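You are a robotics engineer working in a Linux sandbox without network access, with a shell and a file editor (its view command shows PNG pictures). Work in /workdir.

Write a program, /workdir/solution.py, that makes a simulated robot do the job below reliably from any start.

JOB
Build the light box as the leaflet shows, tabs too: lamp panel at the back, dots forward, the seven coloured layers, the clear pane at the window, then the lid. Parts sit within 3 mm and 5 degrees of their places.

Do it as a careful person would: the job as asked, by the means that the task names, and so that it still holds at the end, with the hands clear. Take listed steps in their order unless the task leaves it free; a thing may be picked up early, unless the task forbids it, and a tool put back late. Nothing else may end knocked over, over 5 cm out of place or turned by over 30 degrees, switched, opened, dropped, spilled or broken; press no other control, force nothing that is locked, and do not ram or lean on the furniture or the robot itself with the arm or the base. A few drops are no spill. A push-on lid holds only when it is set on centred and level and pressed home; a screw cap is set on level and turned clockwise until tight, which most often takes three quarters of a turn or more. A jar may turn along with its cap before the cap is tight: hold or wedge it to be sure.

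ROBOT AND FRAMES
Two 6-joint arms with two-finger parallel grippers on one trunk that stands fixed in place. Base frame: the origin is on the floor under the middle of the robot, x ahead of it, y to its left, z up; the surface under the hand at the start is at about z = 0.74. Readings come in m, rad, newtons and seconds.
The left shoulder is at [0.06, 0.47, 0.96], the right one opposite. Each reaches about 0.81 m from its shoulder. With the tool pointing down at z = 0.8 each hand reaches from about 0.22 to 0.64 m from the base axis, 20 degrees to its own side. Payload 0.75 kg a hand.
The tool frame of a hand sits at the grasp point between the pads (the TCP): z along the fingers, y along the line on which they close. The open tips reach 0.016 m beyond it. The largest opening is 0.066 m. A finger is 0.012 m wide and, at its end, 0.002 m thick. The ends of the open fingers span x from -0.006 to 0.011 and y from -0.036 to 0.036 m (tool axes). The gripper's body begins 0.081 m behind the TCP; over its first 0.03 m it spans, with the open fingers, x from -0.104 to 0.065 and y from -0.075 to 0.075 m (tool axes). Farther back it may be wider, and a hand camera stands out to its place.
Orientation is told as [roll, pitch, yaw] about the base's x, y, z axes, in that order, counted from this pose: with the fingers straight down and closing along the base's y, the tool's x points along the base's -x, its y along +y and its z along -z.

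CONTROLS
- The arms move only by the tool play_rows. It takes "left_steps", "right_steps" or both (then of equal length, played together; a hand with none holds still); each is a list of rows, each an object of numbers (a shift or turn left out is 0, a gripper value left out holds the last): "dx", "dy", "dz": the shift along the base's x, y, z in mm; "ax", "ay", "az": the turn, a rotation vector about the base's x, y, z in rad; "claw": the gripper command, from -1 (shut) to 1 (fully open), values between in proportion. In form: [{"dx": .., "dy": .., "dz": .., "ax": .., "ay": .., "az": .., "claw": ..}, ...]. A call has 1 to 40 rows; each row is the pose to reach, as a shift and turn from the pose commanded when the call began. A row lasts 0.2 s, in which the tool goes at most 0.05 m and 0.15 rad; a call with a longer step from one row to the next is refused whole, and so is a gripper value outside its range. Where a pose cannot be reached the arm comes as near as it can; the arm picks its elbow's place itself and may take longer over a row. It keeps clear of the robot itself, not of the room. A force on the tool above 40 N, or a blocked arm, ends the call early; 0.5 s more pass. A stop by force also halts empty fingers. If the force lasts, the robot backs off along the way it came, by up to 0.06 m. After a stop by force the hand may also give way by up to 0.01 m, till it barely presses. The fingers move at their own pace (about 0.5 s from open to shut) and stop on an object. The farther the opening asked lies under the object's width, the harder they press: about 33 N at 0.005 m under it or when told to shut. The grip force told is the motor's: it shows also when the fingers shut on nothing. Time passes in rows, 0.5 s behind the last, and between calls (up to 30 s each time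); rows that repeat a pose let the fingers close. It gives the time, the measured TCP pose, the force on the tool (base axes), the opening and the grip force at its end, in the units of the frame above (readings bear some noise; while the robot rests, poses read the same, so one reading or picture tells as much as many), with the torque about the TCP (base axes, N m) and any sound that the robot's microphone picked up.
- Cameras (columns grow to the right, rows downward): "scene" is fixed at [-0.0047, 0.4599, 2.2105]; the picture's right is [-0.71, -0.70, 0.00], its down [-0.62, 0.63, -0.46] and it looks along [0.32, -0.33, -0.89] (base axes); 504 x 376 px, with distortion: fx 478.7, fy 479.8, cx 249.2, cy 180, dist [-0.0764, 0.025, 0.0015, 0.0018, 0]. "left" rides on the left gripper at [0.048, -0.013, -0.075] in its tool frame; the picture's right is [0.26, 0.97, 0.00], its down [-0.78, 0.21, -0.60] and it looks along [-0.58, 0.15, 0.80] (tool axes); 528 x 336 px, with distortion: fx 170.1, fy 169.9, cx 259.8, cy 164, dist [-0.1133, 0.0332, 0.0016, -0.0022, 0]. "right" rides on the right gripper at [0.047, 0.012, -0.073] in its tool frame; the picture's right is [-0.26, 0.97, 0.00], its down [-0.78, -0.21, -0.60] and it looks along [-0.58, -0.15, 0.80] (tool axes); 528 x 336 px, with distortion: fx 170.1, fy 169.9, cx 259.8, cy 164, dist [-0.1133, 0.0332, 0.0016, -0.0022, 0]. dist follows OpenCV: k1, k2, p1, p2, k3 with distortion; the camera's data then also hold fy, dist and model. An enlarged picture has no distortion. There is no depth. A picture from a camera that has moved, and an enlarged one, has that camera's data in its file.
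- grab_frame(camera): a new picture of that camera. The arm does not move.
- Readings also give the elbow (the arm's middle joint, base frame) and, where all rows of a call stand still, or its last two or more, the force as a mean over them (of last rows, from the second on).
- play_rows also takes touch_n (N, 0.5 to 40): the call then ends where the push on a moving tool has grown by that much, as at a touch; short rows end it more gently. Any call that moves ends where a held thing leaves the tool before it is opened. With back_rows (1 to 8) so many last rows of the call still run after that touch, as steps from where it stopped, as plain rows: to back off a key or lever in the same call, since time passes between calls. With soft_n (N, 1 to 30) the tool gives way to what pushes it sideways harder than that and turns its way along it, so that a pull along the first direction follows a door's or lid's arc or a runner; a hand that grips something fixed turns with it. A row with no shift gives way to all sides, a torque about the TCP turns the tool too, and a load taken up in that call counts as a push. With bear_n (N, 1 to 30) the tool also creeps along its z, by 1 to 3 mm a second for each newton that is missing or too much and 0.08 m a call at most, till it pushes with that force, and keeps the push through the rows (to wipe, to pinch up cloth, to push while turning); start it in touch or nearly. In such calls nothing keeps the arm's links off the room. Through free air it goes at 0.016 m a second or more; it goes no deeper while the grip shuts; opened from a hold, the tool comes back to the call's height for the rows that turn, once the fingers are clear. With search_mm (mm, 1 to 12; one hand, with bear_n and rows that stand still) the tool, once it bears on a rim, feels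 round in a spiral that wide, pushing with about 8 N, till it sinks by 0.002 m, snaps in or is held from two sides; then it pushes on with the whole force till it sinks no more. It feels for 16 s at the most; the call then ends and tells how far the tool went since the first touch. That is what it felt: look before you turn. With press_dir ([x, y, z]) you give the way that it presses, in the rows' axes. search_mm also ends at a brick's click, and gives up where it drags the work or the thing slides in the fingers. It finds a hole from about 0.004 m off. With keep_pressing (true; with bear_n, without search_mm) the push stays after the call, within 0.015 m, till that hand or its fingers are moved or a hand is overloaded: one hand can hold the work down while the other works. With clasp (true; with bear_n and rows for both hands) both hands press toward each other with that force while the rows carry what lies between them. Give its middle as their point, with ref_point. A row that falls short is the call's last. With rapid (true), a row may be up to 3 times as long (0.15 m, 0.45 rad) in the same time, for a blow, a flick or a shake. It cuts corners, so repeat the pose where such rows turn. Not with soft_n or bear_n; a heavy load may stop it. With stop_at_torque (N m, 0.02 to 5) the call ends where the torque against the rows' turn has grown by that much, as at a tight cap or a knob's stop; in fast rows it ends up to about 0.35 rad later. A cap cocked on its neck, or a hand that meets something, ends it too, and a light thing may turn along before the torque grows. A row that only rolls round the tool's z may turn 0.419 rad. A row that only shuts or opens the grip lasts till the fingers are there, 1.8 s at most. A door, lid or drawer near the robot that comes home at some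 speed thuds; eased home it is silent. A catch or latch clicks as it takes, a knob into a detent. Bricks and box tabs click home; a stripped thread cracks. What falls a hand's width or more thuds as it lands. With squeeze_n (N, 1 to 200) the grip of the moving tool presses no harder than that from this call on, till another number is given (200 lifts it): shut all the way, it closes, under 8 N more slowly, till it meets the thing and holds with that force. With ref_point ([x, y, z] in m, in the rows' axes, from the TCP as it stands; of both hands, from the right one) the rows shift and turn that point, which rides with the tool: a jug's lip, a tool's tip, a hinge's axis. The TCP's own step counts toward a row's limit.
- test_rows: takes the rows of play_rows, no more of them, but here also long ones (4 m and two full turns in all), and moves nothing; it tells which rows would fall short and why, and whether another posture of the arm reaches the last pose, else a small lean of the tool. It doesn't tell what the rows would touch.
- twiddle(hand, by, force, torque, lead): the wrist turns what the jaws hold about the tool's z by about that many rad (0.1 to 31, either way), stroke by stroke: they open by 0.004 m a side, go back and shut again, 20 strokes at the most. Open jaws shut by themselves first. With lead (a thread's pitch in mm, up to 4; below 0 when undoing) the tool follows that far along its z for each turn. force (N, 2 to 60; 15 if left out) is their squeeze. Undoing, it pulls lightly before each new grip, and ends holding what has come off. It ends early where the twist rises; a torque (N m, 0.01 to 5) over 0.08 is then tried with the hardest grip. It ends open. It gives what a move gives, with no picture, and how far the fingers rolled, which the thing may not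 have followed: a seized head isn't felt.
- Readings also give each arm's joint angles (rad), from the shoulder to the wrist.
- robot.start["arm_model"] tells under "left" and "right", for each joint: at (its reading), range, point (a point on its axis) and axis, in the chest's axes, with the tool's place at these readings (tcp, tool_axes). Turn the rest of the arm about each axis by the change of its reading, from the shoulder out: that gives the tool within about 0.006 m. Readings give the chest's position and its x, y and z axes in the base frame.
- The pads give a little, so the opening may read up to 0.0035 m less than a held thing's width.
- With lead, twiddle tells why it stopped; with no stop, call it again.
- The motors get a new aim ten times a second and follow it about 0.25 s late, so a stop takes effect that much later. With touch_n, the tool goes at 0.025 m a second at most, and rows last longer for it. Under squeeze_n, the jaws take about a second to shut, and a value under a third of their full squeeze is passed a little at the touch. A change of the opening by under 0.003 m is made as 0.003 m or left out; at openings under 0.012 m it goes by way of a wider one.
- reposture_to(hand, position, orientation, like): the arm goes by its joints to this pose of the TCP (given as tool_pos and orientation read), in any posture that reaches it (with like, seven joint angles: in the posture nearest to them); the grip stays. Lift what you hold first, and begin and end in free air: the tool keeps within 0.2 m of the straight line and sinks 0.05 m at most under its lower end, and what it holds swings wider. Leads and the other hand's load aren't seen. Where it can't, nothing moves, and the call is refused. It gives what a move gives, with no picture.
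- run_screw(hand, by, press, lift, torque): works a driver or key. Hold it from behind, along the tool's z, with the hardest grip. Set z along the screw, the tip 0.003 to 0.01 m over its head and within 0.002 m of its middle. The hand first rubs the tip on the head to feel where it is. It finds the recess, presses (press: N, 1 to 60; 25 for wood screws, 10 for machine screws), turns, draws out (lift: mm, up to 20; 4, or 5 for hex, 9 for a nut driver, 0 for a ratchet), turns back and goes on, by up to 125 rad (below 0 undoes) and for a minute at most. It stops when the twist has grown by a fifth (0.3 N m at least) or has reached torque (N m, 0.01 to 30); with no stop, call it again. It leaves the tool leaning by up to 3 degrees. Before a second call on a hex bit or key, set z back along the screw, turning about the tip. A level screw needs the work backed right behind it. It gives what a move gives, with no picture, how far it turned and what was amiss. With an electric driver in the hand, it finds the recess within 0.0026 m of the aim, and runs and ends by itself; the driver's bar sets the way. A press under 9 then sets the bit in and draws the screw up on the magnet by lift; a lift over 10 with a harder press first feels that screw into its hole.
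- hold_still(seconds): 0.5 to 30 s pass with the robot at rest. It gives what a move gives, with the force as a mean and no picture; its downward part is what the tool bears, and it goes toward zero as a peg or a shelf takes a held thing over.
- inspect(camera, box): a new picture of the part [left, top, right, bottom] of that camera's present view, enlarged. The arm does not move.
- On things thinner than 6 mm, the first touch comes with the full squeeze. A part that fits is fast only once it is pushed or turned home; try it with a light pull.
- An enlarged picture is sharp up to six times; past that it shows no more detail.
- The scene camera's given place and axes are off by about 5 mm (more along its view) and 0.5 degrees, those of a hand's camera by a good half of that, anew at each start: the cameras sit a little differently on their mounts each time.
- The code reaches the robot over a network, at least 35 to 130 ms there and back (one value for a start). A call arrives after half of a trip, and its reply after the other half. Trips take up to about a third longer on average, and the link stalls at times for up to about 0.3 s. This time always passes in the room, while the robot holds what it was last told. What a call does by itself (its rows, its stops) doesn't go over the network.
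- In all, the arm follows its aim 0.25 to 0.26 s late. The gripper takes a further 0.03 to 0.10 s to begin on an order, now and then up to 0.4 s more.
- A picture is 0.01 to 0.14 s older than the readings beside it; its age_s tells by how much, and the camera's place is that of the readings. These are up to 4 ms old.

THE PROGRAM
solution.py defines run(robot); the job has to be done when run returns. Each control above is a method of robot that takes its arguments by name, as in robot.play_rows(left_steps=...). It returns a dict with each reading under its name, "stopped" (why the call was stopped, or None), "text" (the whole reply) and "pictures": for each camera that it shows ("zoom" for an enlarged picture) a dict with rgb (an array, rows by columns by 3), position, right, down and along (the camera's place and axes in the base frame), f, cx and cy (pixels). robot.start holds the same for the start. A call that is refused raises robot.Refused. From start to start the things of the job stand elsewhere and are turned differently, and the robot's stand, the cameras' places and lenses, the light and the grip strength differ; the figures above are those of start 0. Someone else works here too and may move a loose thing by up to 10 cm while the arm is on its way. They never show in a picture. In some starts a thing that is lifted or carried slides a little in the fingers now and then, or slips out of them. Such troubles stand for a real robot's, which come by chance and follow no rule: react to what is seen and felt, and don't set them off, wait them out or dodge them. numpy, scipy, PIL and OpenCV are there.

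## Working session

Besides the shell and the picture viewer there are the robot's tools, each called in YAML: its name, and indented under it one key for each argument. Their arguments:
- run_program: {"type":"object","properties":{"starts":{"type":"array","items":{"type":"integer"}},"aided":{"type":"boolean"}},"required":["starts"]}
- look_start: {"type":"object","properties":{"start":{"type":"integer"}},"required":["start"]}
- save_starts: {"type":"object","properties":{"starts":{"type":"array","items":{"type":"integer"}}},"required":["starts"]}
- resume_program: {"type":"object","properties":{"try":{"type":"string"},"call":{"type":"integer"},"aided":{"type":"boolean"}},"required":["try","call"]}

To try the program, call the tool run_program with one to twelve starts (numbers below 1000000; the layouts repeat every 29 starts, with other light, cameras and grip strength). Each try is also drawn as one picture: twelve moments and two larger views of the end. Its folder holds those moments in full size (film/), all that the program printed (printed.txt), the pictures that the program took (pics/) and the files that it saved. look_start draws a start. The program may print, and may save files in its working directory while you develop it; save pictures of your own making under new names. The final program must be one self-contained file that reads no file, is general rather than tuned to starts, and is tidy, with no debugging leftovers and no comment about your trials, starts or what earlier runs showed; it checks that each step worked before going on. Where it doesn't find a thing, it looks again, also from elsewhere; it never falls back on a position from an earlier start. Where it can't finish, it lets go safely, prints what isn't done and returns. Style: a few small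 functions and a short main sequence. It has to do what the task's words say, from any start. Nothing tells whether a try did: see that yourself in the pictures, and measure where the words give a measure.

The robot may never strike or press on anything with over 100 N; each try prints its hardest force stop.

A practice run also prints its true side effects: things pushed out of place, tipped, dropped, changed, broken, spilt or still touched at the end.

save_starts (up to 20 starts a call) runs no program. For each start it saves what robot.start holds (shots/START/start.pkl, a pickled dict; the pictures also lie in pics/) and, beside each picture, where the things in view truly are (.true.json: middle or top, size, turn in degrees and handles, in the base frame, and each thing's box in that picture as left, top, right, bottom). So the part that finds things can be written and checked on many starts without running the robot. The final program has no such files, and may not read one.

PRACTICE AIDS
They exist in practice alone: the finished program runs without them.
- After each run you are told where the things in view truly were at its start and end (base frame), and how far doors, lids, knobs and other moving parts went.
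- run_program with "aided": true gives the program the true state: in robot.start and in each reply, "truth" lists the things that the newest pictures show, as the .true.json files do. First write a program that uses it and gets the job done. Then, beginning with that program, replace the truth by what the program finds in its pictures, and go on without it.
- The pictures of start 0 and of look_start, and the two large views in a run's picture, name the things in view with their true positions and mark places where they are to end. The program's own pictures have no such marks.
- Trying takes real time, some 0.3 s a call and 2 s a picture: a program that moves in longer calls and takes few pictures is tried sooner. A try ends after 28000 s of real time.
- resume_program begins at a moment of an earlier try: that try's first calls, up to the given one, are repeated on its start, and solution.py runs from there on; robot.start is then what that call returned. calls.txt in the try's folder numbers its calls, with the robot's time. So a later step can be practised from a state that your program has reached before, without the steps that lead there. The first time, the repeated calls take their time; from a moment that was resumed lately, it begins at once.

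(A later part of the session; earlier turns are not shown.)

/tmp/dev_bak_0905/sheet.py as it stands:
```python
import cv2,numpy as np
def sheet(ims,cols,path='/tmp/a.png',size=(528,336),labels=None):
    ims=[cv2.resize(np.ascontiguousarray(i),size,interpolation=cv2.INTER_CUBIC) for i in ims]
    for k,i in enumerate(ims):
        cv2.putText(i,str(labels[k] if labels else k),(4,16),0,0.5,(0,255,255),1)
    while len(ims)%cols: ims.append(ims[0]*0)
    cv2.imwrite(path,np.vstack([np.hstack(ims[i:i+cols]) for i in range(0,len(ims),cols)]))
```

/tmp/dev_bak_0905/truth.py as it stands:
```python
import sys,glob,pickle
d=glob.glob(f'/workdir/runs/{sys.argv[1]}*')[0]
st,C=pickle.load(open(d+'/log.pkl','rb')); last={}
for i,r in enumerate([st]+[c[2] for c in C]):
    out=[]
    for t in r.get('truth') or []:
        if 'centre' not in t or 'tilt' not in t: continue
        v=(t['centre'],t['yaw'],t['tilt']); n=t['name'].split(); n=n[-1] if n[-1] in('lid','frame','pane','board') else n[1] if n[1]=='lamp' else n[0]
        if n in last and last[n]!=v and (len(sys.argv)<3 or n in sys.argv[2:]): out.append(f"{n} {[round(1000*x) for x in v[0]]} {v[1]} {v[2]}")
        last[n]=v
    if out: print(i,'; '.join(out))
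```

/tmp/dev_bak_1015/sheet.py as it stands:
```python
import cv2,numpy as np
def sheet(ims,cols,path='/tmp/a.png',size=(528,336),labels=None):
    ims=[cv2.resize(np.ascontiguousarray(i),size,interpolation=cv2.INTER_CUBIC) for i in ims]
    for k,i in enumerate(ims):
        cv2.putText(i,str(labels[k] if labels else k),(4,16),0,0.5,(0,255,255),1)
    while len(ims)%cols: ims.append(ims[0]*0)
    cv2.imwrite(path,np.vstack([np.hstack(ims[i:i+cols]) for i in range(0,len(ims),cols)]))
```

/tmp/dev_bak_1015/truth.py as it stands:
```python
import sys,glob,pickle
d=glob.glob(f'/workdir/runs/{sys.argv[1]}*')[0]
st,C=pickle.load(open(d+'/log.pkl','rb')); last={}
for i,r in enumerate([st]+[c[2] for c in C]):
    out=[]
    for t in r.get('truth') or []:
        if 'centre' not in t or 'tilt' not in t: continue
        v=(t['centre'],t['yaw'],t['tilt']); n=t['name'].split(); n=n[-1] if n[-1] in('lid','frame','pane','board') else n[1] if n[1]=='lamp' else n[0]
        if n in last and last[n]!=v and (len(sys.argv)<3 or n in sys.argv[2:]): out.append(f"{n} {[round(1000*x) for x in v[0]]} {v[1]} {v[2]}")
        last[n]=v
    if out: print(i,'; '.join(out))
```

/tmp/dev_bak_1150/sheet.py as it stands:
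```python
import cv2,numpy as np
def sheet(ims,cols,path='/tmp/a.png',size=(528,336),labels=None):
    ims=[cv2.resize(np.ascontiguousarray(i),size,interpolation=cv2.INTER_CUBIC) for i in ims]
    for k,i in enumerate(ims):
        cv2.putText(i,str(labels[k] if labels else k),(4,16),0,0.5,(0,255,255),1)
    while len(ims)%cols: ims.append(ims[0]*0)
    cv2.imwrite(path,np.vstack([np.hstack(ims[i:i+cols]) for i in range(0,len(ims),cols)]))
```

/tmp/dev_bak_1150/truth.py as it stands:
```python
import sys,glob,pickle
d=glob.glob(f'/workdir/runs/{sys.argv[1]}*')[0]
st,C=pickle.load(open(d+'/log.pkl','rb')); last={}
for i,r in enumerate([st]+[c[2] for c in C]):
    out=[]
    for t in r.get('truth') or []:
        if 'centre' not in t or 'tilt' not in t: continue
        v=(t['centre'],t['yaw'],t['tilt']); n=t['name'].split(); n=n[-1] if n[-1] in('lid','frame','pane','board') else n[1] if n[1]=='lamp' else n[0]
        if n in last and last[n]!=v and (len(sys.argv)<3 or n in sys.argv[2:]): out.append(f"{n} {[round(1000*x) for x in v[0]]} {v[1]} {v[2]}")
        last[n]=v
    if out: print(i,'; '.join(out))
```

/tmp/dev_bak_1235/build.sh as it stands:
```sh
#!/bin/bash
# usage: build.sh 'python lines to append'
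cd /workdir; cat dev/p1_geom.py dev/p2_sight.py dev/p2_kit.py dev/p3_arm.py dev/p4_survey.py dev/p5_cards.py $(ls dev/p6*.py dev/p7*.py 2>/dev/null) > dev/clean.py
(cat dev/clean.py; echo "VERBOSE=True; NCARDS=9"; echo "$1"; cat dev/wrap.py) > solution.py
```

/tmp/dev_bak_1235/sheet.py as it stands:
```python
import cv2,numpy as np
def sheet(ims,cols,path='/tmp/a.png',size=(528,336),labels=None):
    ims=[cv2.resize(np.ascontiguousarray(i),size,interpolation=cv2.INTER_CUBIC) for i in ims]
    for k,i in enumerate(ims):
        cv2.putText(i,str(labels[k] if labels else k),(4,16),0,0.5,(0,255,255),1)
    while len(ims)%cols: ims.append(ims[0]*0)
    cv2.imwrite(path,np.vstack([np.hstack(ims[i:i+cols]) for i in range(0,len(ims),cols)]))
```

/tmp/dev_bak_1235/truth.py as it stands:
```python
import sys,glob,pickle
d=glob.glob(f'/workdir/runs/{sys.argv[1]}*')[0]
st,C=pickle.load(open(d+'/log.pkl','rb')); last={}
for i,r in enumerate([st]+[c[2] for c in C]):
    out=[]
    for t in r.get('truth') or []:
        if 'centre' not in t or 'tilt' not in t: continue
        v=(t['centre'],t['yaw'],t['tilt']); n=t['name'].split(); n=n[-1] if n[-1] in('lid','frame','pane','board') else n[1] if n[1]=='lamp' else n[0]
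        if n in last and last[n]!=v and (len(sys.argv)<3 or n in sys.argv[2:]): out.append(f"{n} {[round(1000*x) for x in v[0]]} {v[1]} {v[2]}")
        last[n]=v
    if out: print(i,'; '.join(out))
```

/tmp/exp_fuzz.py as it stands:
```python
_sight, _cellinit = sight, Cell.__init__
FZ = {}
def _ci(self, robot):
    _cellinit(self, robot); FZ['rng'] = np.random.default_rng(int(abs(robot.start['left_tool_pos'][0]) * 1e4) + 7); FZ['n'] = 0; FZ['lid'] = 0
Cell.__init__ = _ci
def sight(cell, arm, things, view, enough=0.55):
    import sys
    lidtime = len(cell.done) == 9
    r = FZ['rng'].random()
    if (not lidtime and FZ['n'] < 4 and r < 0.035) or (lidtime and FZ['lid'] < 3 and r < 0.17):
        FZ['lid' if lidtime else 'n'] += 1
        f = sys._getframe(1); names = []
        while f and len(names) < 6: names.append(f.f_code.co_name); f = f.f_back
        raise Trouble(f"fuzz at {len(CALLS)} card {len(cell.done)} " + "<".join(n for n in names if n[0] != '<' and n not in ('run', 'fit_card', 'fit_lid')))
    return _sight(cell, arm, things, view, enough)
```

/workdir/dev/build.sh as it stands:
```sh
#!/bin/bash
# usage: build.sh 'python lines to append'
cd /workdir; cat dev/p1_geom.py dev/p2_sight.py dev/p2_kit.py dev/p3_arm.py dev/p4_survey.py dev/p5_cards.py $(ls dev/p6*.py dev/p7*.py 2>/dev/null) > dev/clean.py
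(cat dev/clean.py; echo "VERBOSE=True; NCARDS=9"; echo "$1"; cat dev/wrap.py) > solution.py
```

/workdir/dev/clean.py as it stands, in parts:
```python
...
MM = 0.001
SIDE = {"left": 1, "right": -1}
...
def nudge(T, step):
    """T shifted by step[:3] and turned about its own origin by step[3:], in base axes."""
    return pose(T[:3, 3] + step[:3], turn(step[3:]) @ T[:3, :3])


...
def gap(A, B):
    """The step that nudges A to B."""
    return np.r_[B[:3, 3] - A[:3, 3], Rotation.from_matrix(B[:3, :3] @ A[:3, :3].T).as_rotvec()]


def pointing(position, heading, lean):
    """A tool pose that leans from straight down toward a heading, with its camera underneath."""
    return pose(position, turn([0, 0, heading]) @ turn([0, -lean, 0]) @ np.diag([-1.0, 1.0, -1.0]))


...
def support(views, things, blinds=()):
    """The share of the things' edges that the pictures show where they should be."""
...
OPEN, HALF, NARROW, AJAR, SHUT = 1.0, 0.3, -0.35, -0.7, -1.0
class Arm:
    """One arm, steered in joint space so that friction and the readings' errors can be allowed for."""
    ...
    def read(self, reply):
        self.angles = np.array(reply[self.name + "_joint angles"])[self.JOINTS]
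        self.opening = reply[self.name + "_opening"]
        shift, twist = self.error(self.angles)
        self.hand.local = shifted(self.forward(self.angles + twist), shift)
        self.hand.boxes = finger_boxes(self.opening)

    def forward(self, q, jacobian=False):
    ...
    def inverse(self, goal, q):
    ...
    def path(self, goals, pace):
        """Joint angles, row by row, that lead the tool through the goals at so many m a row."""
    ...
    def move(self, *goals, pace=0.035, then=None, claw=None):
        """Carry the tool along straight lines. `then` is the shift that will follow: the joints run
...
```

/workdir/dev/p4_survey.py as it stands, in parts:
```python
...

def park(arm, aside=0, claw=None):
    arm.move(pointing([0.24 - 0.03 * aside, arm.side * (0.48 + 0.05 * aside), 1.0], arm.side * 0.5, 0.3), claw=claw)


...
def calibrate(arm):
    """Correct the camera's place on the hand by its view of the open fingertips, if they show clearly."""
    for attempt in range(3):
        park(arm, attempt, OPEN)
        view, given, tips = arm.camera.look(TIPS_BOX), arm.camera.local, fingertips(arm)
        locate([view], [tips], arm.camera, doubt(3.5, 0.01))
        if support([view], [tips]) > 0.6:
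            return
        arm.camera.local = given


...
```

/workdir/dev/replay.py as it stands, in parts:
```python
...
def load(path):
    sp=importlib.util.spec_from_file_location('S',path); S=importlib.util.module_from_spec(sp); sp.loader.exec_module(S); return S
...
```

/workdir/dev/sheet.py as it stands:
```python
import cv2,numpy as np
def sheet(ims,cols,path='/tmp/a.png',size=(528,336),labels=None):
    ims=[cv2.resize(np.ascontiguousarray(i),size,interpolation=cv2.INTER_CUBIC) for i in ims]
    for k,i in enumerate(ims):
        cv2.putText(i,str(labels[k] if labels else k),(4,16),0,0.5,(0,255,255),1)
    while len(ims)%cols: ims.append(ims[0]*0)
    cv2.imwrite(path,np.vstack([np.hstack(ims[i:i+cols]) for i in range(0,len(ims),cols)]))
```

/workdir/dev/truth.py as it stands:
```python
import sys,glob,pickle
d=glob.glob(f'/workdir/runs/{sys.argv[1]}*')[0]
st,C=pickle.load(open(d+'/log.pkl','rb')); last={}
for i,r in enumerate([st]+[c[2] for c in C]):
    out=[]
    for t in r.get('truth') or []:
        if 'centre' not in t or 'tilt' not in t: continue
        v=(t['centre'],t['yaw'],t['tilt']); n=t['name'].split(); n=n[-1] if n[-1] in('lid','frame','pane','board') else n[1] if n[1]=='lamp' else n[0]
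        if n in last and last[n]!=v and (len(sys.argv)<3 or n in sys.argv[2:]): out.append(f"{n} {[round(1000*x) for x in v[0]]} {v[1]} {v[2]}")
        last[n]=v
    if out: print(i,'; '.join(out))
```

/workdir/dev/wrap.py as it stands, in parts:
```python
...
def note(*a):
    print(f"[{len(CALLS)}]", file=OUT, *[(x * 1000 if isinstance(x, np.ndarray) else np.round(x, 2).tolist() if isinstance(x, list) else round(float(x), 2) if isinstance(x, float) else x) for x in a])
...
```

```bash
cd /workdir; cat > /tmp/calls.py <<'E'
import pickle,numpy as np,sys,glob
d=glob.glob(f'/workdir/runs/{sys.argv[1]}*')[0]
st,C=pickle.load(open(d+'/log.pkl','rb'))
for i in range(int(sys.argv[2]),int(sys.argv[3])+1):
    n,k,r=C[i-1]
    if n=='play_rows':
        h='left' if 'left_steps' in k else 'right'
        print(i,h,len(k[h+'_steps']),k[h+'_steps'][-1].get('claw'),round(r['t']),np.round(r[h+'_tool_pos'],3),np.round(r[h+'_orientation'],2),r[h+'_opening'],np.round(np.array(r[h+'_joint angles'])[[0,1,3,4,5,6]],2),r[h+'_elbow'],(r['stopped'] or '')[:30])
E
python /tmp/calls.py 033_start174 236 280; grep -E '^\[2[4-7][0-9]\]' runs/033_start174/notes.txt | cut -c1-160; echo; python /tmp/calls.py 033_start179 486 500;  python dev/truth.py 033_start179 lid | head -12; python /tmp/calls.py 033_start184 438 448; python dev/truth.py 033_start184 lid | head
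```

```text
236 right 10 1.0 323 [0.357 0.002 0.972] [-0.18 -0.89  0.3 ] 0.0659 [ 1.28  0.51  1.4  -0.98  1.08  1.48] [0.118, -0.2801, 1.1931] 
237 left 6 None 325 [0.484 0.143 0.999] [-0.11 -0.81 -1.49] 0.0008 [ 0.4   0.43  1.38  0.85  1.17 -1.43] [0.2249, 0.401, 1.2081] 
239 right 2 1.0 326 [0.352 0.    0.973] [-0.16 -0.88  0.28] 0.0659 [ 1.28  0.5   1.4  -0.96  1.09  1.48] [0.1159, -0.2828, 1.1949] 
240 left 3 None 328 [0.483 0.105 0.962] [-0.09 -0.83 -1.51] 0.0008 [ 0.47  0.51  1.38  0.9   1.06 -1.47] [0.238, 0.3799, 1.1919] 
243 left 4 None 330 [0.479 0.097 0.94 ] [-0.11 -0.83 -1.5 ] 0.0008 [ 0.48  0.55  1.4   0.93  1.02 -1.5 ] [0.2428, 0.374, 1.1849] 
244 left 9 None 332 [0.481 0.098 0.923] [-0.11 -0.84 -1.49] 0.0008 [ 0.48  0.57  1.42  0.96  0.99 -1.56] [0.2488, 0.372, 1.1799] 
247 left 7 None 335 [0.485 0.1   1.004] [-0.11 -0.83 -1.48] 0.0008 [ 0.47  0.48  1.28  0.85  1.13 -1.34] [0.2311, 0.3821, 1.1979] 
248 left 23 None 340 [0.23  0.488 1.003] [ 0.01 -0.33  0.55] 0.0008 [ 0.15 -0.83  2.45 -0.23  1.29  0.73] [-0.1198, 0.497, 1.206] 
249 right 4 None 342 [ 3.520e-01 -1.000e-03  1.016e+00] [-0.17 -0.88  0.27] 0.0659 [ 1.28  0.46  1.32 -0.91  1.18  1.38] [0.1128, -0.2921, 1.2029] 
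250 right 16 None 346 [ 0.233 -0.479  1.005] [-0.07 -0.32 -0.39] 0.0659 [ 0.23 -0.81  2.43 -0.25  1.31  0.67] [-0.111, -0.5102, 1.21] 
251 right 3 1.0 347 [ 0.241 -0.48   0.997] [-0.01 -0.28 -0.5 ] 0.0659 [ 0.14 -0.76  2.43 -0.18  1.25  0.68] [-0.1029, -0.4929, 1.218] 
253 left 11 None 350 [0.362 0.176 1.087] [ 0.02 -0.36 -0.16] 0.0008 [ 0.89  0.04  1.48 -0.25  1.37  0.75] [0.104, 0.416, 1.2579] 
256 right 16 1.0 355 [0.361 0.003 0.956] [-0.02 -0.84  0.21] 0.0659 [ 1.24  0.49  1.45 -0.93  0.95  1.51] [0.1232, -0.2883, 1.1969] 
257 left 19 None 360 [0.489 0.161 1.004] [-0.04 -0.86 -1.49] 0.0008 [ 0.36  0.38  1.47  0.9   1.1  -1.51] [0.215, 0.412, 1.217] 
259 left 6 None 362 [0.485 0.093 0.97 ] [-0.01 -0.83 -1.56] 0.0008 [ 0.5   0.51  1.37  0.88  1.01 -1.47] [0.234, 0.3761, 1.1939] 
262 left 4 None 364 [0.486 0.094 1.   ] [-0.01 -0.83 -1.56] 0.0008 [ 0.5   0.48  1.31  0.83  1.06 -1.38] [0.228, 0.3791, 1.1991] 
263 left 23 None 369 [0.237 0.482 1.005] [ 0.   -0.33  0.49] 0.0008 [ 0.16 -0.82  2.44 -0.21  1.26  0.69] [-0.116, 0.4989, 1.209] 
264 right 5 None 371 [0.361 0.003 1.012] [-0.02 -0.84  0.19] 0.0659 [ 1.24  0.44  1.34 -0.84  1.07  1.37] [0.119, -0.2988, 1.206] 
265 right 16 None 375 [ 0.234 -0.405  1.006] [-0.12 -0.38 -0.35] 0.0659 [ 0.78 -0.66  2.37 -0.4   1.39  1.22] [-0.0371, -0.5662, 1.2338] stopped in row 15 (right hand)
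266 left 2 None 376 [0.243 0.478 0.997] [ 0.   -0.28  0.49] 0.0008 [ 0.14 -0.76  2.43 -0.18  1.25  0.67] [-0.101, 0.492, 1.2189] 
267 right 2 None 377 [ 0.236 -0.404  1.013] [-0.12 -0.38 -0.36] 0.0659 [ 0.78 -0.66  2.35 -0.4   1.41  1.23] [-0.0371, -0.5662, 1.2338] 
268 right 4 None 378 [ 0.231 -0.415  1.009] [-0.13 -0.36 -0.37] 0.0659 [ 0.74 -0.68  2.38 -0.39  1.42  1.18] [-0.0459, -0.566, 1.2298] stopped in row 3 (right hand):
269 left 2 None 379 [0.241 0.478 1.008] [ 0.   -0.28  0.5 ] 0.0008 [ 0.14 -0.77  2.4  -0.17  1.29  0.66] [-0.1041, 0.4931, 1.2168] 
270 left 2 None 380 [0.24  0.48  0.999] [ 0.  -0.3  0.5] 0.0008 [ 0.14 -0.78  2.44 -0.19  1.25  0.67] [-0.1081, 0.494, 1.215] 
271 right 2 None 381 [ 0.231 -0.414  1.011] [-0.13 -0.36 -0.36] 0.0659 [ 0.74 -0.68  2.37 -0.38  1.42  1.17] [-0.0459, -0.566, 1.2298] 
272 right 4 None 382 [ 0.21  -0.481  1.002] [-0.08 -0.3  -0.45] 0.0659 [ 0.28 -0.87  2.47 -0.26  1.39  0.76] [-0.1251, -0.5219, 1.198] 
273 right 2 1.0 383 [ 0.241 -0.481  0.997] [-0.01 -0.29 -0.5 ] 0.0659 [ 0.14 -0.77  2.44 -0.19  1.25  0.68] [-0.1041, -0.4931, 1.2167] 
275 left 11 None 386 [0.361 0.186 1.088] [ 0.02 -0.36 -0.16] 0.0008 [ 0.87  0.    1.52 -0.25  1.36  0.73] [0.099, 0.4241, 1.2599] 
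278 right 16 1.0 392 [ 0.373 -0.001  0.956] [-0.04 -0.85  0.21] 0.0659 [ 1.22  0.5   1.44 -0.93  0.96  1.49] [0.1282, -0.2871, 1.195] 
279 left 18 None 396 [0.49  0.161 1.003] [-0.02 -0.85 -1.51] 0.0008 [ 0.36  0.38  1.47  0.89  1.1  -1.51] [0.215, 0.4121, 1.2169] 
[242] held teal  [  3.5  10.3 131.8   2.2 -12.4  -1.6] [-0.7 -0.2  0.4 -0.5 -1.4 10.6] [0.81, 0.98] [0.78, 0.89]
[246] TROUBLE fuzz at 246 card 5 track<bring<ease_in<insert_card
[254] find frame 1.08/0.90 0.70/0.36 0.73/0.34
[254]   at [507.8  52.8 742.3  26.3   2.3  63.9]
[255] frame left [510.5  41.4 748.    0.    0.   67.1] 0.9
[258] grip teal  True [  5.9   4.7 -10.5 -33.7 -24.2 -15.2] [0.95, 0.9, 0.4, 0.46, 0.41, 0.34, 0.36, 0.52, 0.27, 0.32]
[261] TROUBLE fuzz at 261 card 5 track<bring<hand_over
[265] STOPPED stopped in row 15 (right hand): the arm was blocked (upper arm on something outside); the commanded pose is now the measured one
[265] TROUBLE the right arm was stopped: stopped in row 15 (right hand): the arm was blocked (upper arm on something outside); the commanded pose is now the mea
[268] STOPPED stopped in row 3 (right hand): the arm was blocked (upper arm on something outside); the commanded pose is now the measured one
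[268] TROUBLE the right arm was stopped: stopped in row 3 (right hand): the arm was blocked (upper arm on something outside); the commanded pose is now the meas
[276] find frame 1.10/0.90 0.68/0.25 0.66/0.08
[276]   at [508.8  53.3 742.8  26.2   2.   63. ]
[277] frame left [511.5  42.1 748.    0.    0.   68. ] 0.91

488 left 11 None 663 [0.239 0.465 1.008] [-0.1  -0.29  0.57] 0.066 [ 0.15 -0.81  2.42 -0.12  1.26  0.73] [-0.1151, 0.4969, 1.2091] 
489 right 12 None 666 [ 0.24  -0.49   1.005] [ 0.04 -0.34 -0.47] 0.0659 [ 0.02 -0.84  2.44 -0.13  1.22  0.52] [-0.1229, -0.4741, 1.2049] 
490 right 20 0.3 671 [ 0.636 -0.124  0.86 ] [-0.   -0.77  0.45] 0.0429 [ 0.56  0.81  1.17 -0.22  0.4   0.28] [0.2779, -0.3321, 1.124] 
492 right 4 None 672 [ 0.641 -0.108  0.826] [-0.   -0.8   0.46] 0.0429 [ 0.58  0.91  1.13 -0.29  0.32  0.36] [0.288, -0.319, 1.098] 
494 right 5 None 674 [ 0.661 -0.105  0.807] [-0.   -0.8   0.45] 0.0429 [ 0.57  1.02  0.97 -0.25  0.38  0.31] [0.301, -0.3153, 1.068] 
496 right 3 -1.0 676 [ 0.661 -0.105  0.807] [-0.01 -0.8   0.46] 0.0208 [ 0.57  1.02  0.97 -0.25  0.38  0.32] [0.3009, -0.315, 1.0672] 
497 right 5 None 678 [ 0.652 -0.107  0.851] [-0.01 -0.79  0.46] 0.0 [ 0.58  0.91  1.03 -0.24  0.43  0.3 ] [0.2891, -0.321, 1.098] stopped in row 5 (right hand):
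498 left 2 None 679 [0.239 0.467 0.995] [-0.06 -0.23  0.55] 0.066 [ 0.12 -0.76  2.43 -0.1   1.25  0.69] [-0.1021, 0.4899, 1.218] 
499 left 2 1.0 680 [0.238 0.48  1.002] [ 0.   -0.3   0.49] 0.066 [ 0.14 -0.79  2.43 -0.19  1.26  0.67] [-0.11, 0.4949, 1.2131] 
496 lid [666, -103, 777] 34.0 0
497 lid [656, -105, 776] 33.0 0
525 lid [657, -106, 777] 33.0 0
526 lid [649, -108, 815] 33.0 1
527 lid [649, -109, 816] 33.0 1
528 lid [495, 13, 949] 90.0 1
529 lid [495, 29, 921] 90.0 0
531 lid [492, 31, 893] 89.0 0
533 lid [496, 28, 877] 89.0 0
535 lid [495, 29, 875] 89.0 0
538 lid [495, 29, 873] 89.0 1
541 lid [496, 33, 981] 89.0 1
438 right 9 None 584 [ 0.245 -0.478  1.003] [ 0.02 -0.3  -0.48] 0.0661 [ 0.11 -0.77  2.42 -0.15  1.24  0.62] [-0.105, -0.4888, 1.2169] 
439 right 19 0.3 588 [ 0.638 -0.174  0.858] [ 0.   -0.56  0.29] 0.0429 [ 0.51  0.82  1.06 -0.17  0.72  0.31] [0.287, -0.344, 1.1209] 
441 right 4 None 590 [ 0.646 -0.158  0.828] [ 0.   -0.59  0.3 ] 0.0429 [ 0.53  0.91  1.01 -0.21  0.65  0.36] [0.2961, -0.3321, 1.097] 
443 right 5 None 591 [ 0.662 -0.162  0.805] [ 0.   -0.58  0.29] 0.0429 [ 0.51  1.    0.9  -0.19  0.67  0.34] [0.3091, -0.3309, 1.071] 
445 right 3 -1.0 593 [ 0.662 -0.161  0.805] [ 0.   -0.59  0.29] 0.0205 [ 0.51  1.    0.9  -0.2   0.67  0.34] [0.309, -0.3308, 1.0702] 
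446 right 6 None 595 [ 0.653 -0.162  0.847] [-0.01 -0.58  0.3 ] 0.0 [ 0.52  0.91  0.93 -0.19  0.74  0.33] [0.298, -0.3338, 1.0961] stopped in row 6 (right hand):
447 left 2 None 596 [0.244 0.476 1.008] [-0.04 -0.29  0.57] 0.0661 [ 0.13 -0.77  2.4  -0.16  1.26  0.72] [-0.1052, 0.4922, 1.216] 
448 left 2 None 597 [0.247 0.479 0.992] [-0.   -0.25  0.56] 0.0661 [ 0.11 -0.72  2.42 -0.16  1.24  0.7 ] [-0.091, 0.4869, 1.2249] 
445 lid [664, -158, 777] -144.0 0
446 lid [657, -158, 776] -143.0 0
527 lid [658, -159, 777] -143.0 0
528 lid [649, -159, 815] -143.0 1
529 lid [649, -159, 817] -143.0 1
530 lid [489, 22, 950] -89.0 2
531 lid [492, 27, 920] -89.0 1
535 lid [492, 28, 920] -89.0 1
537 lid [493, 26, 977] -89.0 1
538 lid [239, -478, 971] 179.0 14
```

```bash
cd /workdir; cat > /tmp/elb.py <<'E'
import pickle,numpy as np,sys,glob
sys.path.insert(0,'/workdir/dev')
import clean as S
from clean import *
res=[]
for d in sorted(sum((glob.glob(f'/workdir/runs/{a}*') for a in sys.argv[1:]),[])):
    st,C=pickle.load(open(d+'/log.pkl','rb'))
    class R: start=st
    arms={n:Arm(R,n) for n in SIDE}; q={n:a.angles for n,a in arms.items()}; worst={n:(0,) for n in SIDE}
    for i,(n,k,r) in enumerate(C,1):
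        if n!='play_rows': continue
        h='left' if 'left_steps' in k else 'right'; a=arms[h]; q0=q[h]; q1=np.array(r[h+'_joint angles'])[a.JOINTS]; q[h]=q1
        if min(q0[1],q1[1])>-0.3: continue
        T=a.forward(q0); qq=q0
        for row in k[h+'_steps']:
            qq=a.inverse(nudge(T,np.array([row[x] for x in('dx','dy','dz','ax','ay','az')])*[MM,MM,MM,1,1,1]),qq)
            rad=0.306*np.sin(qq[1]+0.197); out=-rad*np.sin(qq[0])
            if rad<0 and out>worst[h][0]: worst[h]=(round(out,3),round(0.06+rad*np.cos(qq[0]),3),i)
    print(d[14:],st['chest position'],{h:tuple(map(float,w)) for h,w in worst.items()})
E
python /tmp/elb.py 033 032 028; cat runs/033_start174/calls.txt | sed -n 263,269p | cut -c1-200
```

```text
028_start118 [-0.0001, -0.0001, 0.96] {'left': (0.082, -0.045, 372.0), 'right': (0.057, -0.035, 382.0)}
028_start119 [-0.0001, 0.0001, 0.9599] {'left': (0.072, -0.053, 359.0), 'right': (0.078, -0.037, 390.0)}
028_start120 [-0.0001, 0.0, 0.9601] {'left': (0.082, -0.045, 331.0), 'right': (0.068, -0.044, 341.0)}
028_start121 [0.0, -0.0001, 0.9601] {'left': (0.065, -0.043, 316.0), 'right': (0.072, -0.041, 322.0)}
028_start125 [0.0001, -0.0002, 0.9601] {'left': (0.07, -0.041, 321.0), 'right': (0.072, -0.033, 327.0)}
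028_start127 [0.0001, -0.0, 0.9601] {'left': (0.068, -0.043, 327.0), 'right': (0.084, -0.052, 320.0)}
028_start130 [-0.0, 0.0002, 0.96] {'left': (0.075, -0.055, 326.0), 'right': (0.066, -0.049, 332.0)}
028_start131 [-0.0001, -0.0003, 0.9601] {'left': (0.067, -0.039, 316.0), 'right': (0.073, -0.052, 326.0)}
028_start132 [0.0, 0.0003, 0.9601] {'left': (0.082, -0.053, 314.0), 'right': (0.057, -0.031, 14.0)}
028_start133 [0.0, -0.0001, 0.9601] {'left': (0.078, -0.047, 338.0), 'right': (0.072, -0.054, 344.0)}
028_start134 [0.0, -0.0, 0.9599] {'left': (0.074, -0.055, 333.0), 'right': (0.059, -0.047, 343.0)}
028_start135 [-0.0001, -0.0, 0.96] {'left': (0.064, -0.043, 335.0), 'right': (0.078, -0.036, 341.0)}
032_start149 [0.0001, -0.0, 0.9599] {'left': (0.079, -0.041, 376.0), 'right': (0.064, -0.043, 386.0)}
032_start152 [0.0001, -0.0, 0.9599] {'left': (0.082, -0.057, 331.0), 'right': (0.069, -0.04, 341.0)}
032_start162 [0.0, 0.0002, 0.9601] {'left': (0.077, -0.049, 310.0), 'right': (0.071, -0.053, 316.0)}
032_start164 [-0.0, -0.0001, 0.96] {'left': (0.061, -0.024, 322.0), 'right': (0.083, -0.054, 328.0)}
032_start177 [-0.0002, 0.0, 0.9599] {'left': (0.078, -0.045, 315.0), 'right': (0.082, -0.049, 325.0)}
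032_start178 [-0.0001, 0.0, 0.9602] {'left': (0.079, -0.049, 341.0), 'right': (0.07, -0.04, 351.0)}
033_start174 [-0.0001, 0.0001, 0.96] {'left': (0.079, -0.057, 429.0), 'right': (0.099, -0.041, 267.0)}
033_start176 [-0.0, -0.0001, 0.96] {'left': (0.084, -0.058, 377.0), 'right': (0.075, -0.043, 313.0)}
033_start179 [0.0001, -0.0001, 0.96] {'left': (0.069, -0.029, 216.0), 'right': (0.076, -0.049, 120.0)}
033_start180 [0.0001, 0.0001, 0.9601] {'left': (0.096, -0.048, 496.0), 'right': (0.072, -0.045, 244.0)}
033_start182 [-0.0, 0.0, 0.9599] {'left': (0.077, -0.045, 72.0), 'right': (0.066, -0.035, 450.0)}
033_start184 [0.0001, 0.0001, 0.9599] {'left': (0.072, -0.048, 316.0), 'right': (0.075, -0.049, 468.0)}
033_start186 [0.0001, -0.0, 0.9599] {'left': (0.072, -0.043, 207.0), 'right': (0.075, -0.051, 369.0)}
033_start192 [0.0001, 0.0001, 0.96] {'left': (0.08, -0.057, 492.0), 'right': (0.072, -0.038, 40.0)}
263 369.4 s play_rows
264 371.0 s play_rows
265 374.6 s play_rows
266 375.6 s play_rows
267 376.6 s play_rows
268 377.7 s play_rows
269 378.8 s play_rows
```

View /workdir/runs/033_start174/film.png

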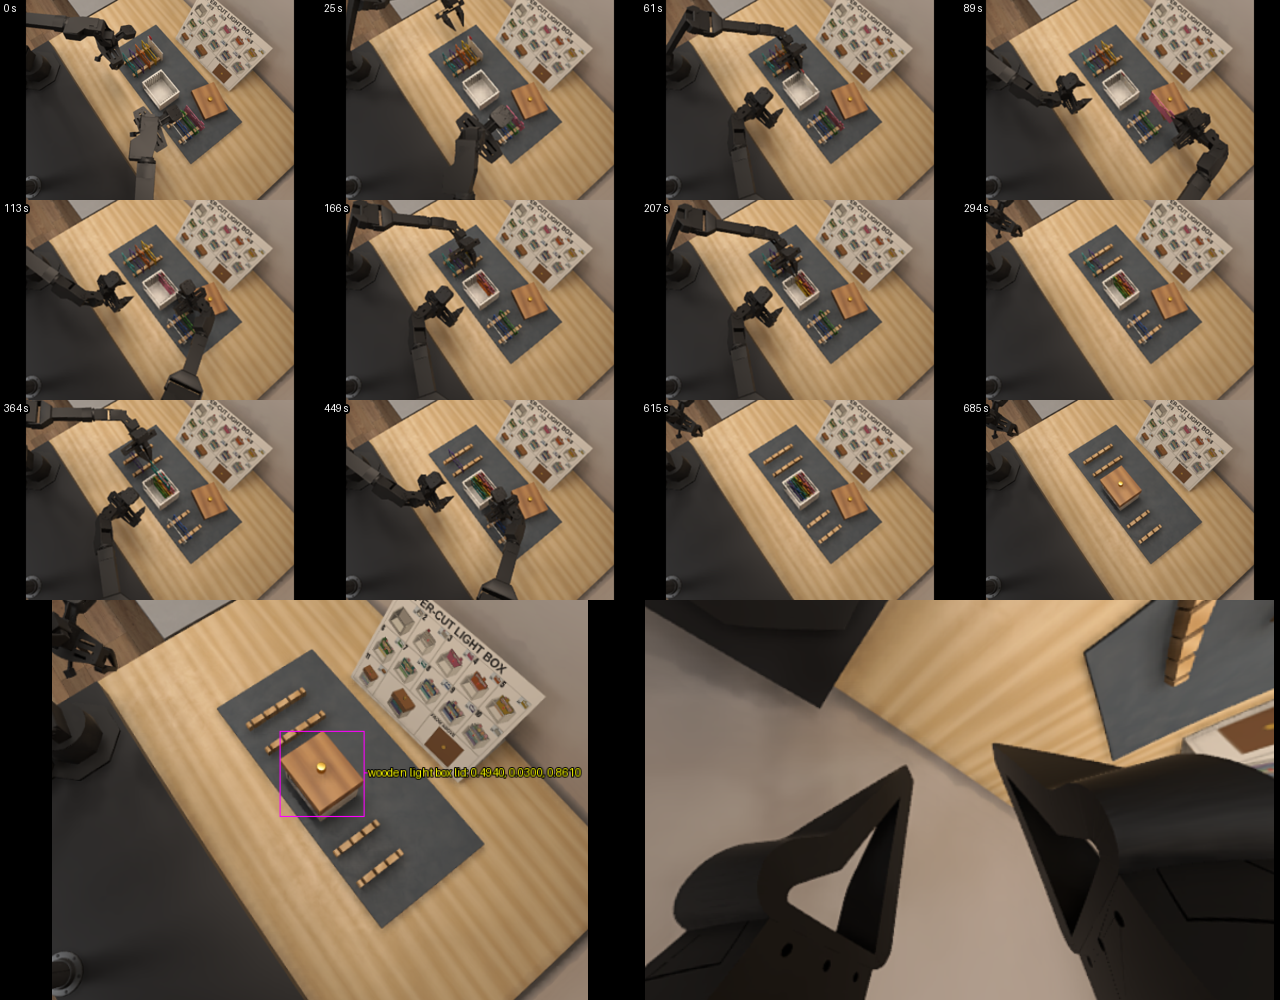

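```bash
cd /workdir; ls runs/033_start174/pics | head -8; python - <<'E'
import json,cv2,numpy as np,glob,sys
sys.path.insert(0,'dev')
from sheet import sheet
ims=[]
for f in ['runs/033_start174/pics/000_scene.png','runs/033_start174/pics/000_right.png','runs/033_start174/pics/000_left.png','start0/pics/000_right.png']:
    im=cv2.imread(f); c=json.load(open(f[:-4]+'.json'))
    im=cv2.resize(np.uint8(255*(im/255.)**.7),None,fx=2,fy=2)
    A=np.array([c['right'],c['down'],c['along']]); K=np.array([[c['f'],0,c['cx']],[0,c['fy'],c['cy']],[0,0,1]])
    for y in (-0.5,-0.6,-0.7,0.5,0.6,0.7):
        P=np.array([[x,y,0.74] for x in np.arange(0.1,1.0,0.02)]); Q=(P-c['position'])@A.T; Q=Q[(Q[:,2]>0.05)&(np.hypot(Q[:,0],Q[:,1])<2*Q[:,2])]
        if not len(Q): continue
        px=cv2.projectPoints(Q,np.zeros(3),np.zeros(3),K,np.array(c['dist']))[0][:,0]*2
        for p in px: cv2.circle(im,tuple(map(int,p)),2,{0.5:(0,255,0),0.6:(0,0,255),0.7:(255,0,0)}[abs(y)],-1)
    ims.append(im)
sheet(ims,2,size=(800,560))
E
```

```text
000_left.json
000_left.png
000_right.json
000_right.png
000_scene.json
000_scene.png
003_zoom.json
003_zoom.png
```

View /tmp/a.png

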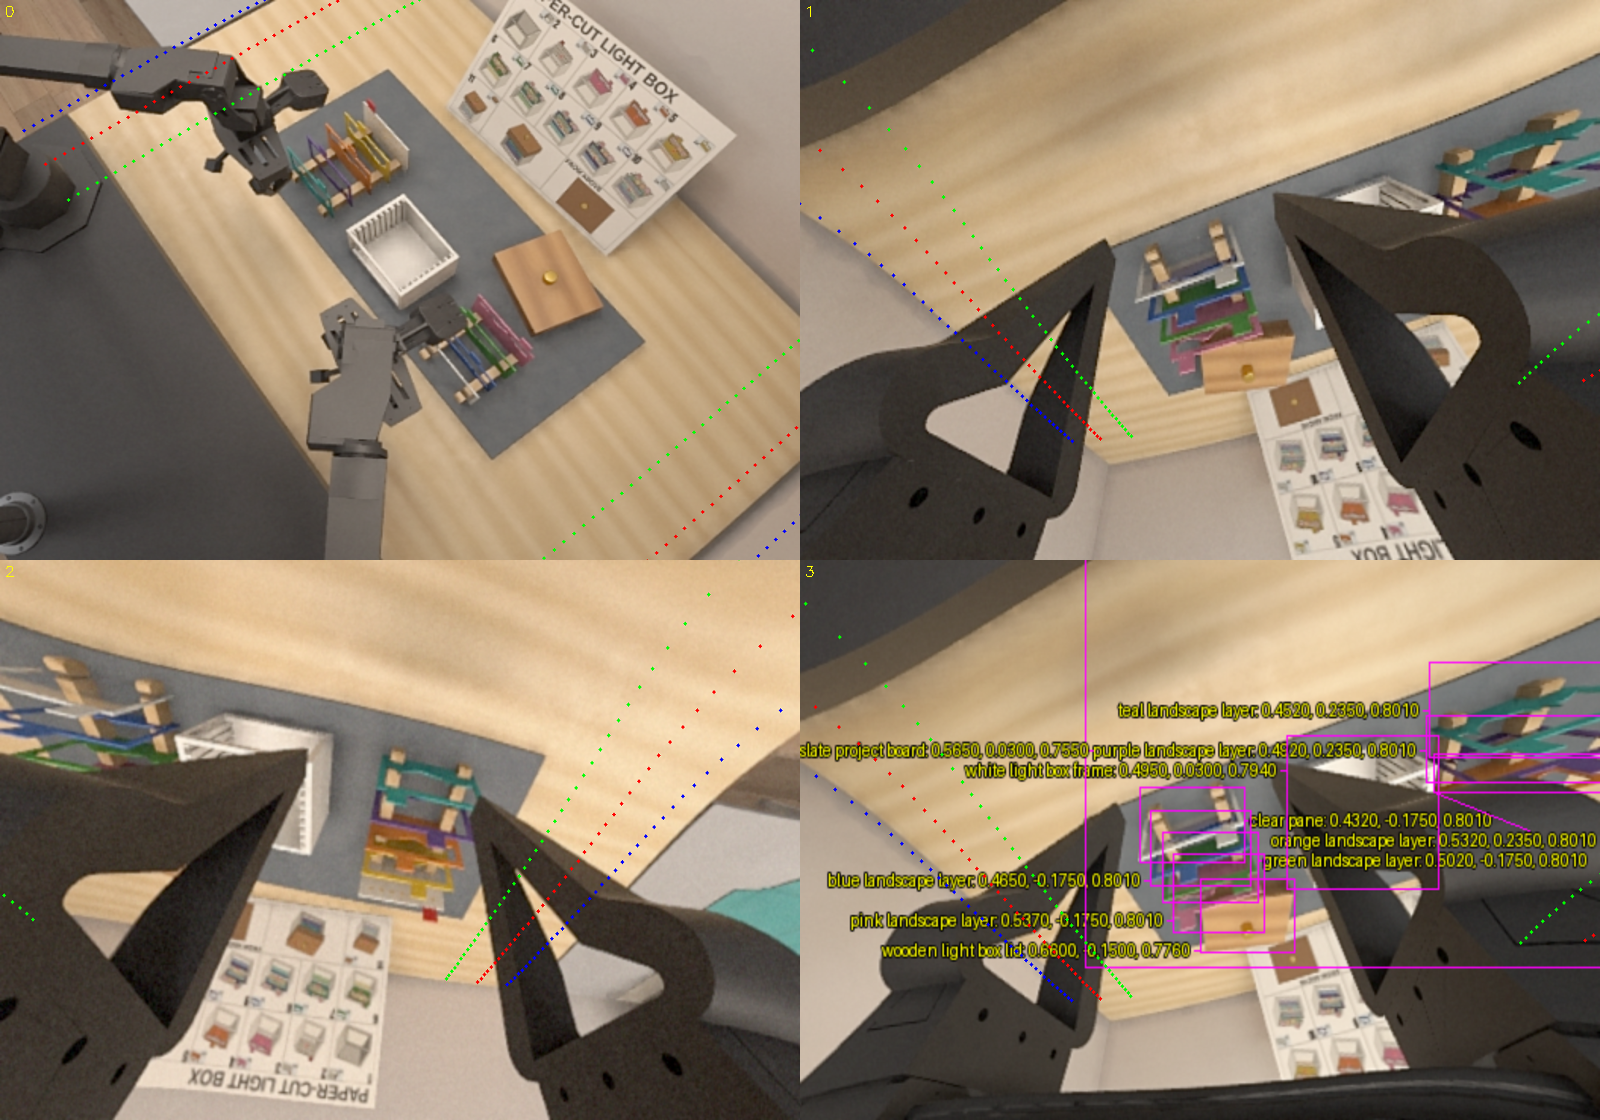

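```bash
cd /workdir; grep -h "knob" runs/033_start179/notes.txt runs/033_start184/notes.txt; echo; grep -h knob runs/02[78]*/notes.txt runs/032*/notes.txt | head -30; python dev/events.py 031 032 033; python - <<'E'
def sub(f,a,b):
    s=open(f).read(); assert s.count(a)==1,(f,a,s.count(a)); open(f,'w').write(s.replace(a,b))
f='/workdir/dev/p4_survey.py'
sub(f,'''def park(arm, aside=0, claw=None):
    arm.move(pointing([0.24 - 0.03 * aside, arm.side * (0.48 + 0.05 * aside), 1.0], arm.side * 0.5, 0.3), claw=claw)
''','''def park(arm, heading=0.5, claw=None):
    """Hold the hand beside the board, so far ahead that the elbow does not swing out toward a wall."""
    arm.move(pointing([0.3, arm.side * 0.42, 1.01], arm.side * heading, 0.3), claw=claw)
''')
sub(f,'''    for attempt in range(3):
        park(arm, attempt, OPEN)
''','''    for heading in (0.5, 0.75, 0.25):
        park(arm, heading, OPEN)
''')
E
grep -n "def calibrate" -A12 dev/p4_survey.py; grep -h "calib\|tips" runs/032*/notes.txt | head -20
```

```text
[495] knob [-1.5 -2.3 -2.4 -5.7  3.2  2.9]
[524] knob [-0.8 -2.1 -1.5  4.1  3.   4.1]
[444] knob [ 0.5 -3.  -1.2 -2.   1.9 -0.3]
[526] knob [-1.3 -1.5 -1.8  1.6 -0.7 -0.7]

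[340] knob [-1.2 -0.7 -0.6 -4.4  1.8 -0.1]
[360] knob [-0.9 -0.1 -0.4  4.2  6.1  2.8]
[377] knob [ 0.  -0.8 -0.6 -2.3  6.9  0.5]
[370] knob [-1.1  0.8 -0.5  1.6 -1.3  3.9]
[362] knob [-0.6 -0.   0.1  1.5  4.7  0.2]
[337] knob [ 1.6 -1.7 -2.8 -1.1  3.7 -6.4]
[358] knob [ 0.3  0.8 -2.2 -5.7 -4.1  0.6]
[344] knob [-2.7  0.9 -0.7  3.2  3.1  5.2]
[365] knob [-1.3 -2.6 -3.4 -1.7  5.2 -1.2]
[377] knob [-1.9  2.2  0.8 -3.8  2.2  2.4]
[344] knob [-1.8  0.7 -0.7  4.1  3.9  1.8]
[398] knob [-2.   0.3 -0.8  0.3  1.6 -2.8]
[351] knob [-1.4 -0.2 -2.  -4.   1.9  3.8]
[332] knob [-0.1  0.7 -1.6 -2.1 -1.3  7.5]
[388] knob [-0.9  1.8  1.4 -0.1  1.8  6. ]
[375] knob [-2.8  0.9 -1.4 -2.1 10.9  2.4]
[396] knob [-0.6  0.2 -0.4 -1.5  1.4  5.3]
[347] knob [-2.3 -0.1 -1.8 -2.4  4.6 -1.6]
[368] knob [-0.1  0.5 -1.4 -5.3  2.8 -4.5]
[332] knob [-1.1 -1.1 -2.6 -3.   0.7  5.5]
[337] knob [-0.7  1.4 -0.3 -3.7  3.3 -1.9]
[334] knob [-1.4  0.8 -1.  -3.2  6.7 -1. ]
[342] knob [ 0.9 -0.1  1.1  5.  -3.3 -6.3]
[332] knob [ 2.4  0.6  0.8  5.3 -7.7 -1.9]
[330] knob [-0.1  0.5 -1.4 -0.5  1.3 -5.9]
[354] knob [-1.8 -1.2 -1.1 -5.7 -6.   6.3]
[349] knob [-1.4  1.2  0.1 -5.1 -3.6  7.2]
[351] knob [ 2.1 -0.5 -1.2 -6.5  5.6  3.4]
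[392] knob [-1.6 -0.3 -0.8  5.4  3.8  2.6]
[414] knob [ 0.9  1.8  0.1  1.3  1.4 -3.7]
031_start116 purpl@234 move1 t+2 d4 tilt9
031_start149 lid@410 move4 t+22 d1 tilt30 | lid@418 move7 t+38 d-10 tilt32 | lid@424 move8 t+52 d9 tilt57 | lid@502 move4 t+12 d1 tilt30
033_start174 teal@248 move8 t+24 d2 tilt31 | teal@263 move13 t+53 d1 tilt31
033_start176 yello@140 move8 t+21 d2 tilt31 | purpl@311 move8 t+26 d2 tilt32
033_start179 orang@118 move9 t+27 d-9 tilt30 | orang@126 move10 t+43 d9 tilt6 | green@219 move4 t+22 d-2 tilt30 | teal@295 move10 t+27 d-9 tilt33 | teal@303 move11 t+42 d9 tilt13 | lid@497 move1 t+2 d45 tilt0 | lid@501 move2 t+7 d171 tilt0
033_start180 white@60 move15 t+42 d12 tilt31 | white@68 move16 t+59 d-10 tilt3 | pink@126 move11 t+40 d-9 tilt31 | pink@131 move12 t+52 d8 tilt4 | yello@237 move11 t+35 d10 tilt31 | yello@245 move12 t+51 d-11 tilt4 | yello@258 move18 t+69 d11 tilt32
033_start182 pink@76 move6 t+27 d-6 tilt30 | blue@276 move9 t+35 d-7 tilt30 | blue@297 move16 t+69 d-6 tilt29
033_start184 yello@140 move9 t+23 d-6 tilt33 | green@200 move10 t+36 d-3 tilt35 | clear@383 move6 t+26 d-4 tilt33 | lid@446 move1 t+2 d43 tilt0 | lid@451 move2 t+8 d171 tilt0 | lid@452 move3 t+12 d331 tilt0 | lid@530 move2 t+10 d8 tilt2
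033_start186 orang@129 move8 t+23 d-6 tilt32 | yello@176 move2 t+4 d14 tilt33 | yello@211 move6 t+35 d3 tilt30 | purpl@367 move12 t+37 d-6 tilt33 | lid@485 move10 t+38 d1 tilt20 | lid@500 move15 t+71 d0 tilt20 | lid@515 move20 t+100 d0 tilt20
033_start192 white@33 move6 t+16 d-4 tilt31 | blue@275 move4 t+22 d-11 tilt30 | blue@280 move5 t+33 d10 tilt5 | clear@407 move8 t+31 d-10 tilt30 | clear@411 move9 t+41 d9 tilt5 | lid@553 move2 t+11 d11 tilt2
87:def calibrate(arm):
88-    """Correct the camera's place on the hand by its view of the open fingertips, if they show clearly."""
89-    for heading in (0.5, 0.75, 0.25):
90-        park(arm, heading, OPEN)
91-        view, given, tips = arm.camera.look(TIPS_BOX), arm.camera.local, fingertips(arm)
92-        locate([view], [tips], arm.camera, doubt(3.5, 0.01))
93-        if support([view], [tips]) > 0.6:
94-            return
95-        arm.camera.local = given
96-
97-
98-def sight(cell, arm, things, view, enough=0.55):
99-    """Fix the hand's pose by its camera's view of things that should stand still."""
```

```bash
cd /workdir; python - <<'E'
def sub(f,a,b):
    s=open(f).read(); assert s.count(a)==1,(f,a,s.count(a)); open(f,'w').write(s.replace(a,b))
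f='/workdir/dev/p4_survey.py'
sub(f,'''        if support([view], [tips]) > 0.6:
''','''        note("calib", arm.name, gap(given, arm.camera.local)[:3], support([view], [tips]))
        if support([view], [tips]) > 0.6:
''')
E
dev/build.sh "VERBOSE=False
$(cat /tmp/exp_fuzz.py)"; python -c "import solution"; cat dev/bias.py
```

```text
import re,glob,sys,numpy as np,pickle
from scipy.spatial.transform import Rotation as R
np.set_printoptions(precision=2,suppress=True)
order=['lamp','pink','orang','yello','green','teal','blue','purpl','clear']
allc={}
for d in sorted(sum((glob.glob(f'/workdir/runs/{a}*') for a in sys.argv[1:]),[])):
    st,C=pickle.load(open(d+'/log.pkl','rb')); E=[]
    for l in open(d+'/notes.txt'):
        m=re.match(r'\[(\d+)\] held (\w+) +\[([^\]]*)\]',l)
        if not m: continue
        v=np.array(m[3].split(),float); T=C[int(m[1])-1][2].get('truth') or []
        f=[t for t in T if 'frame' in t['name']]; key={'lid':'box lid'}.get(m[2],m[2]); o=[t for t in T if key in t['name'] and 'flap' not in t['name']]
        if not f or not o: continue
        rel=(np.array(o[0]['centre'])-f[0]['centre'])*1000+[0,0,46.5]
        if m[2]=='lid':
            if v[2]<20: E.append(v[:3]+[0,0,85]+R.from_rotvec(v[3:]/1000).apply([0,0,28.5])-rel)
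        elif 85<v[2]<100:
            allc.setdefault(m[2] in('lamp','orang','yello','teal','purpl'),[]).append(v[:3]+[(4-order.index(m[2]))*11,0,8]+R.from_rotvec(v[3:]/1000).apply([0,0,53.5])-rel)
    if E: print(d[14:],len(E),np.mean(E,0),np.std(E,0))
for k,v in allc.items(): print('left' if k else 'right',len(v),np.mean(v,0),np.std(v,0))
```

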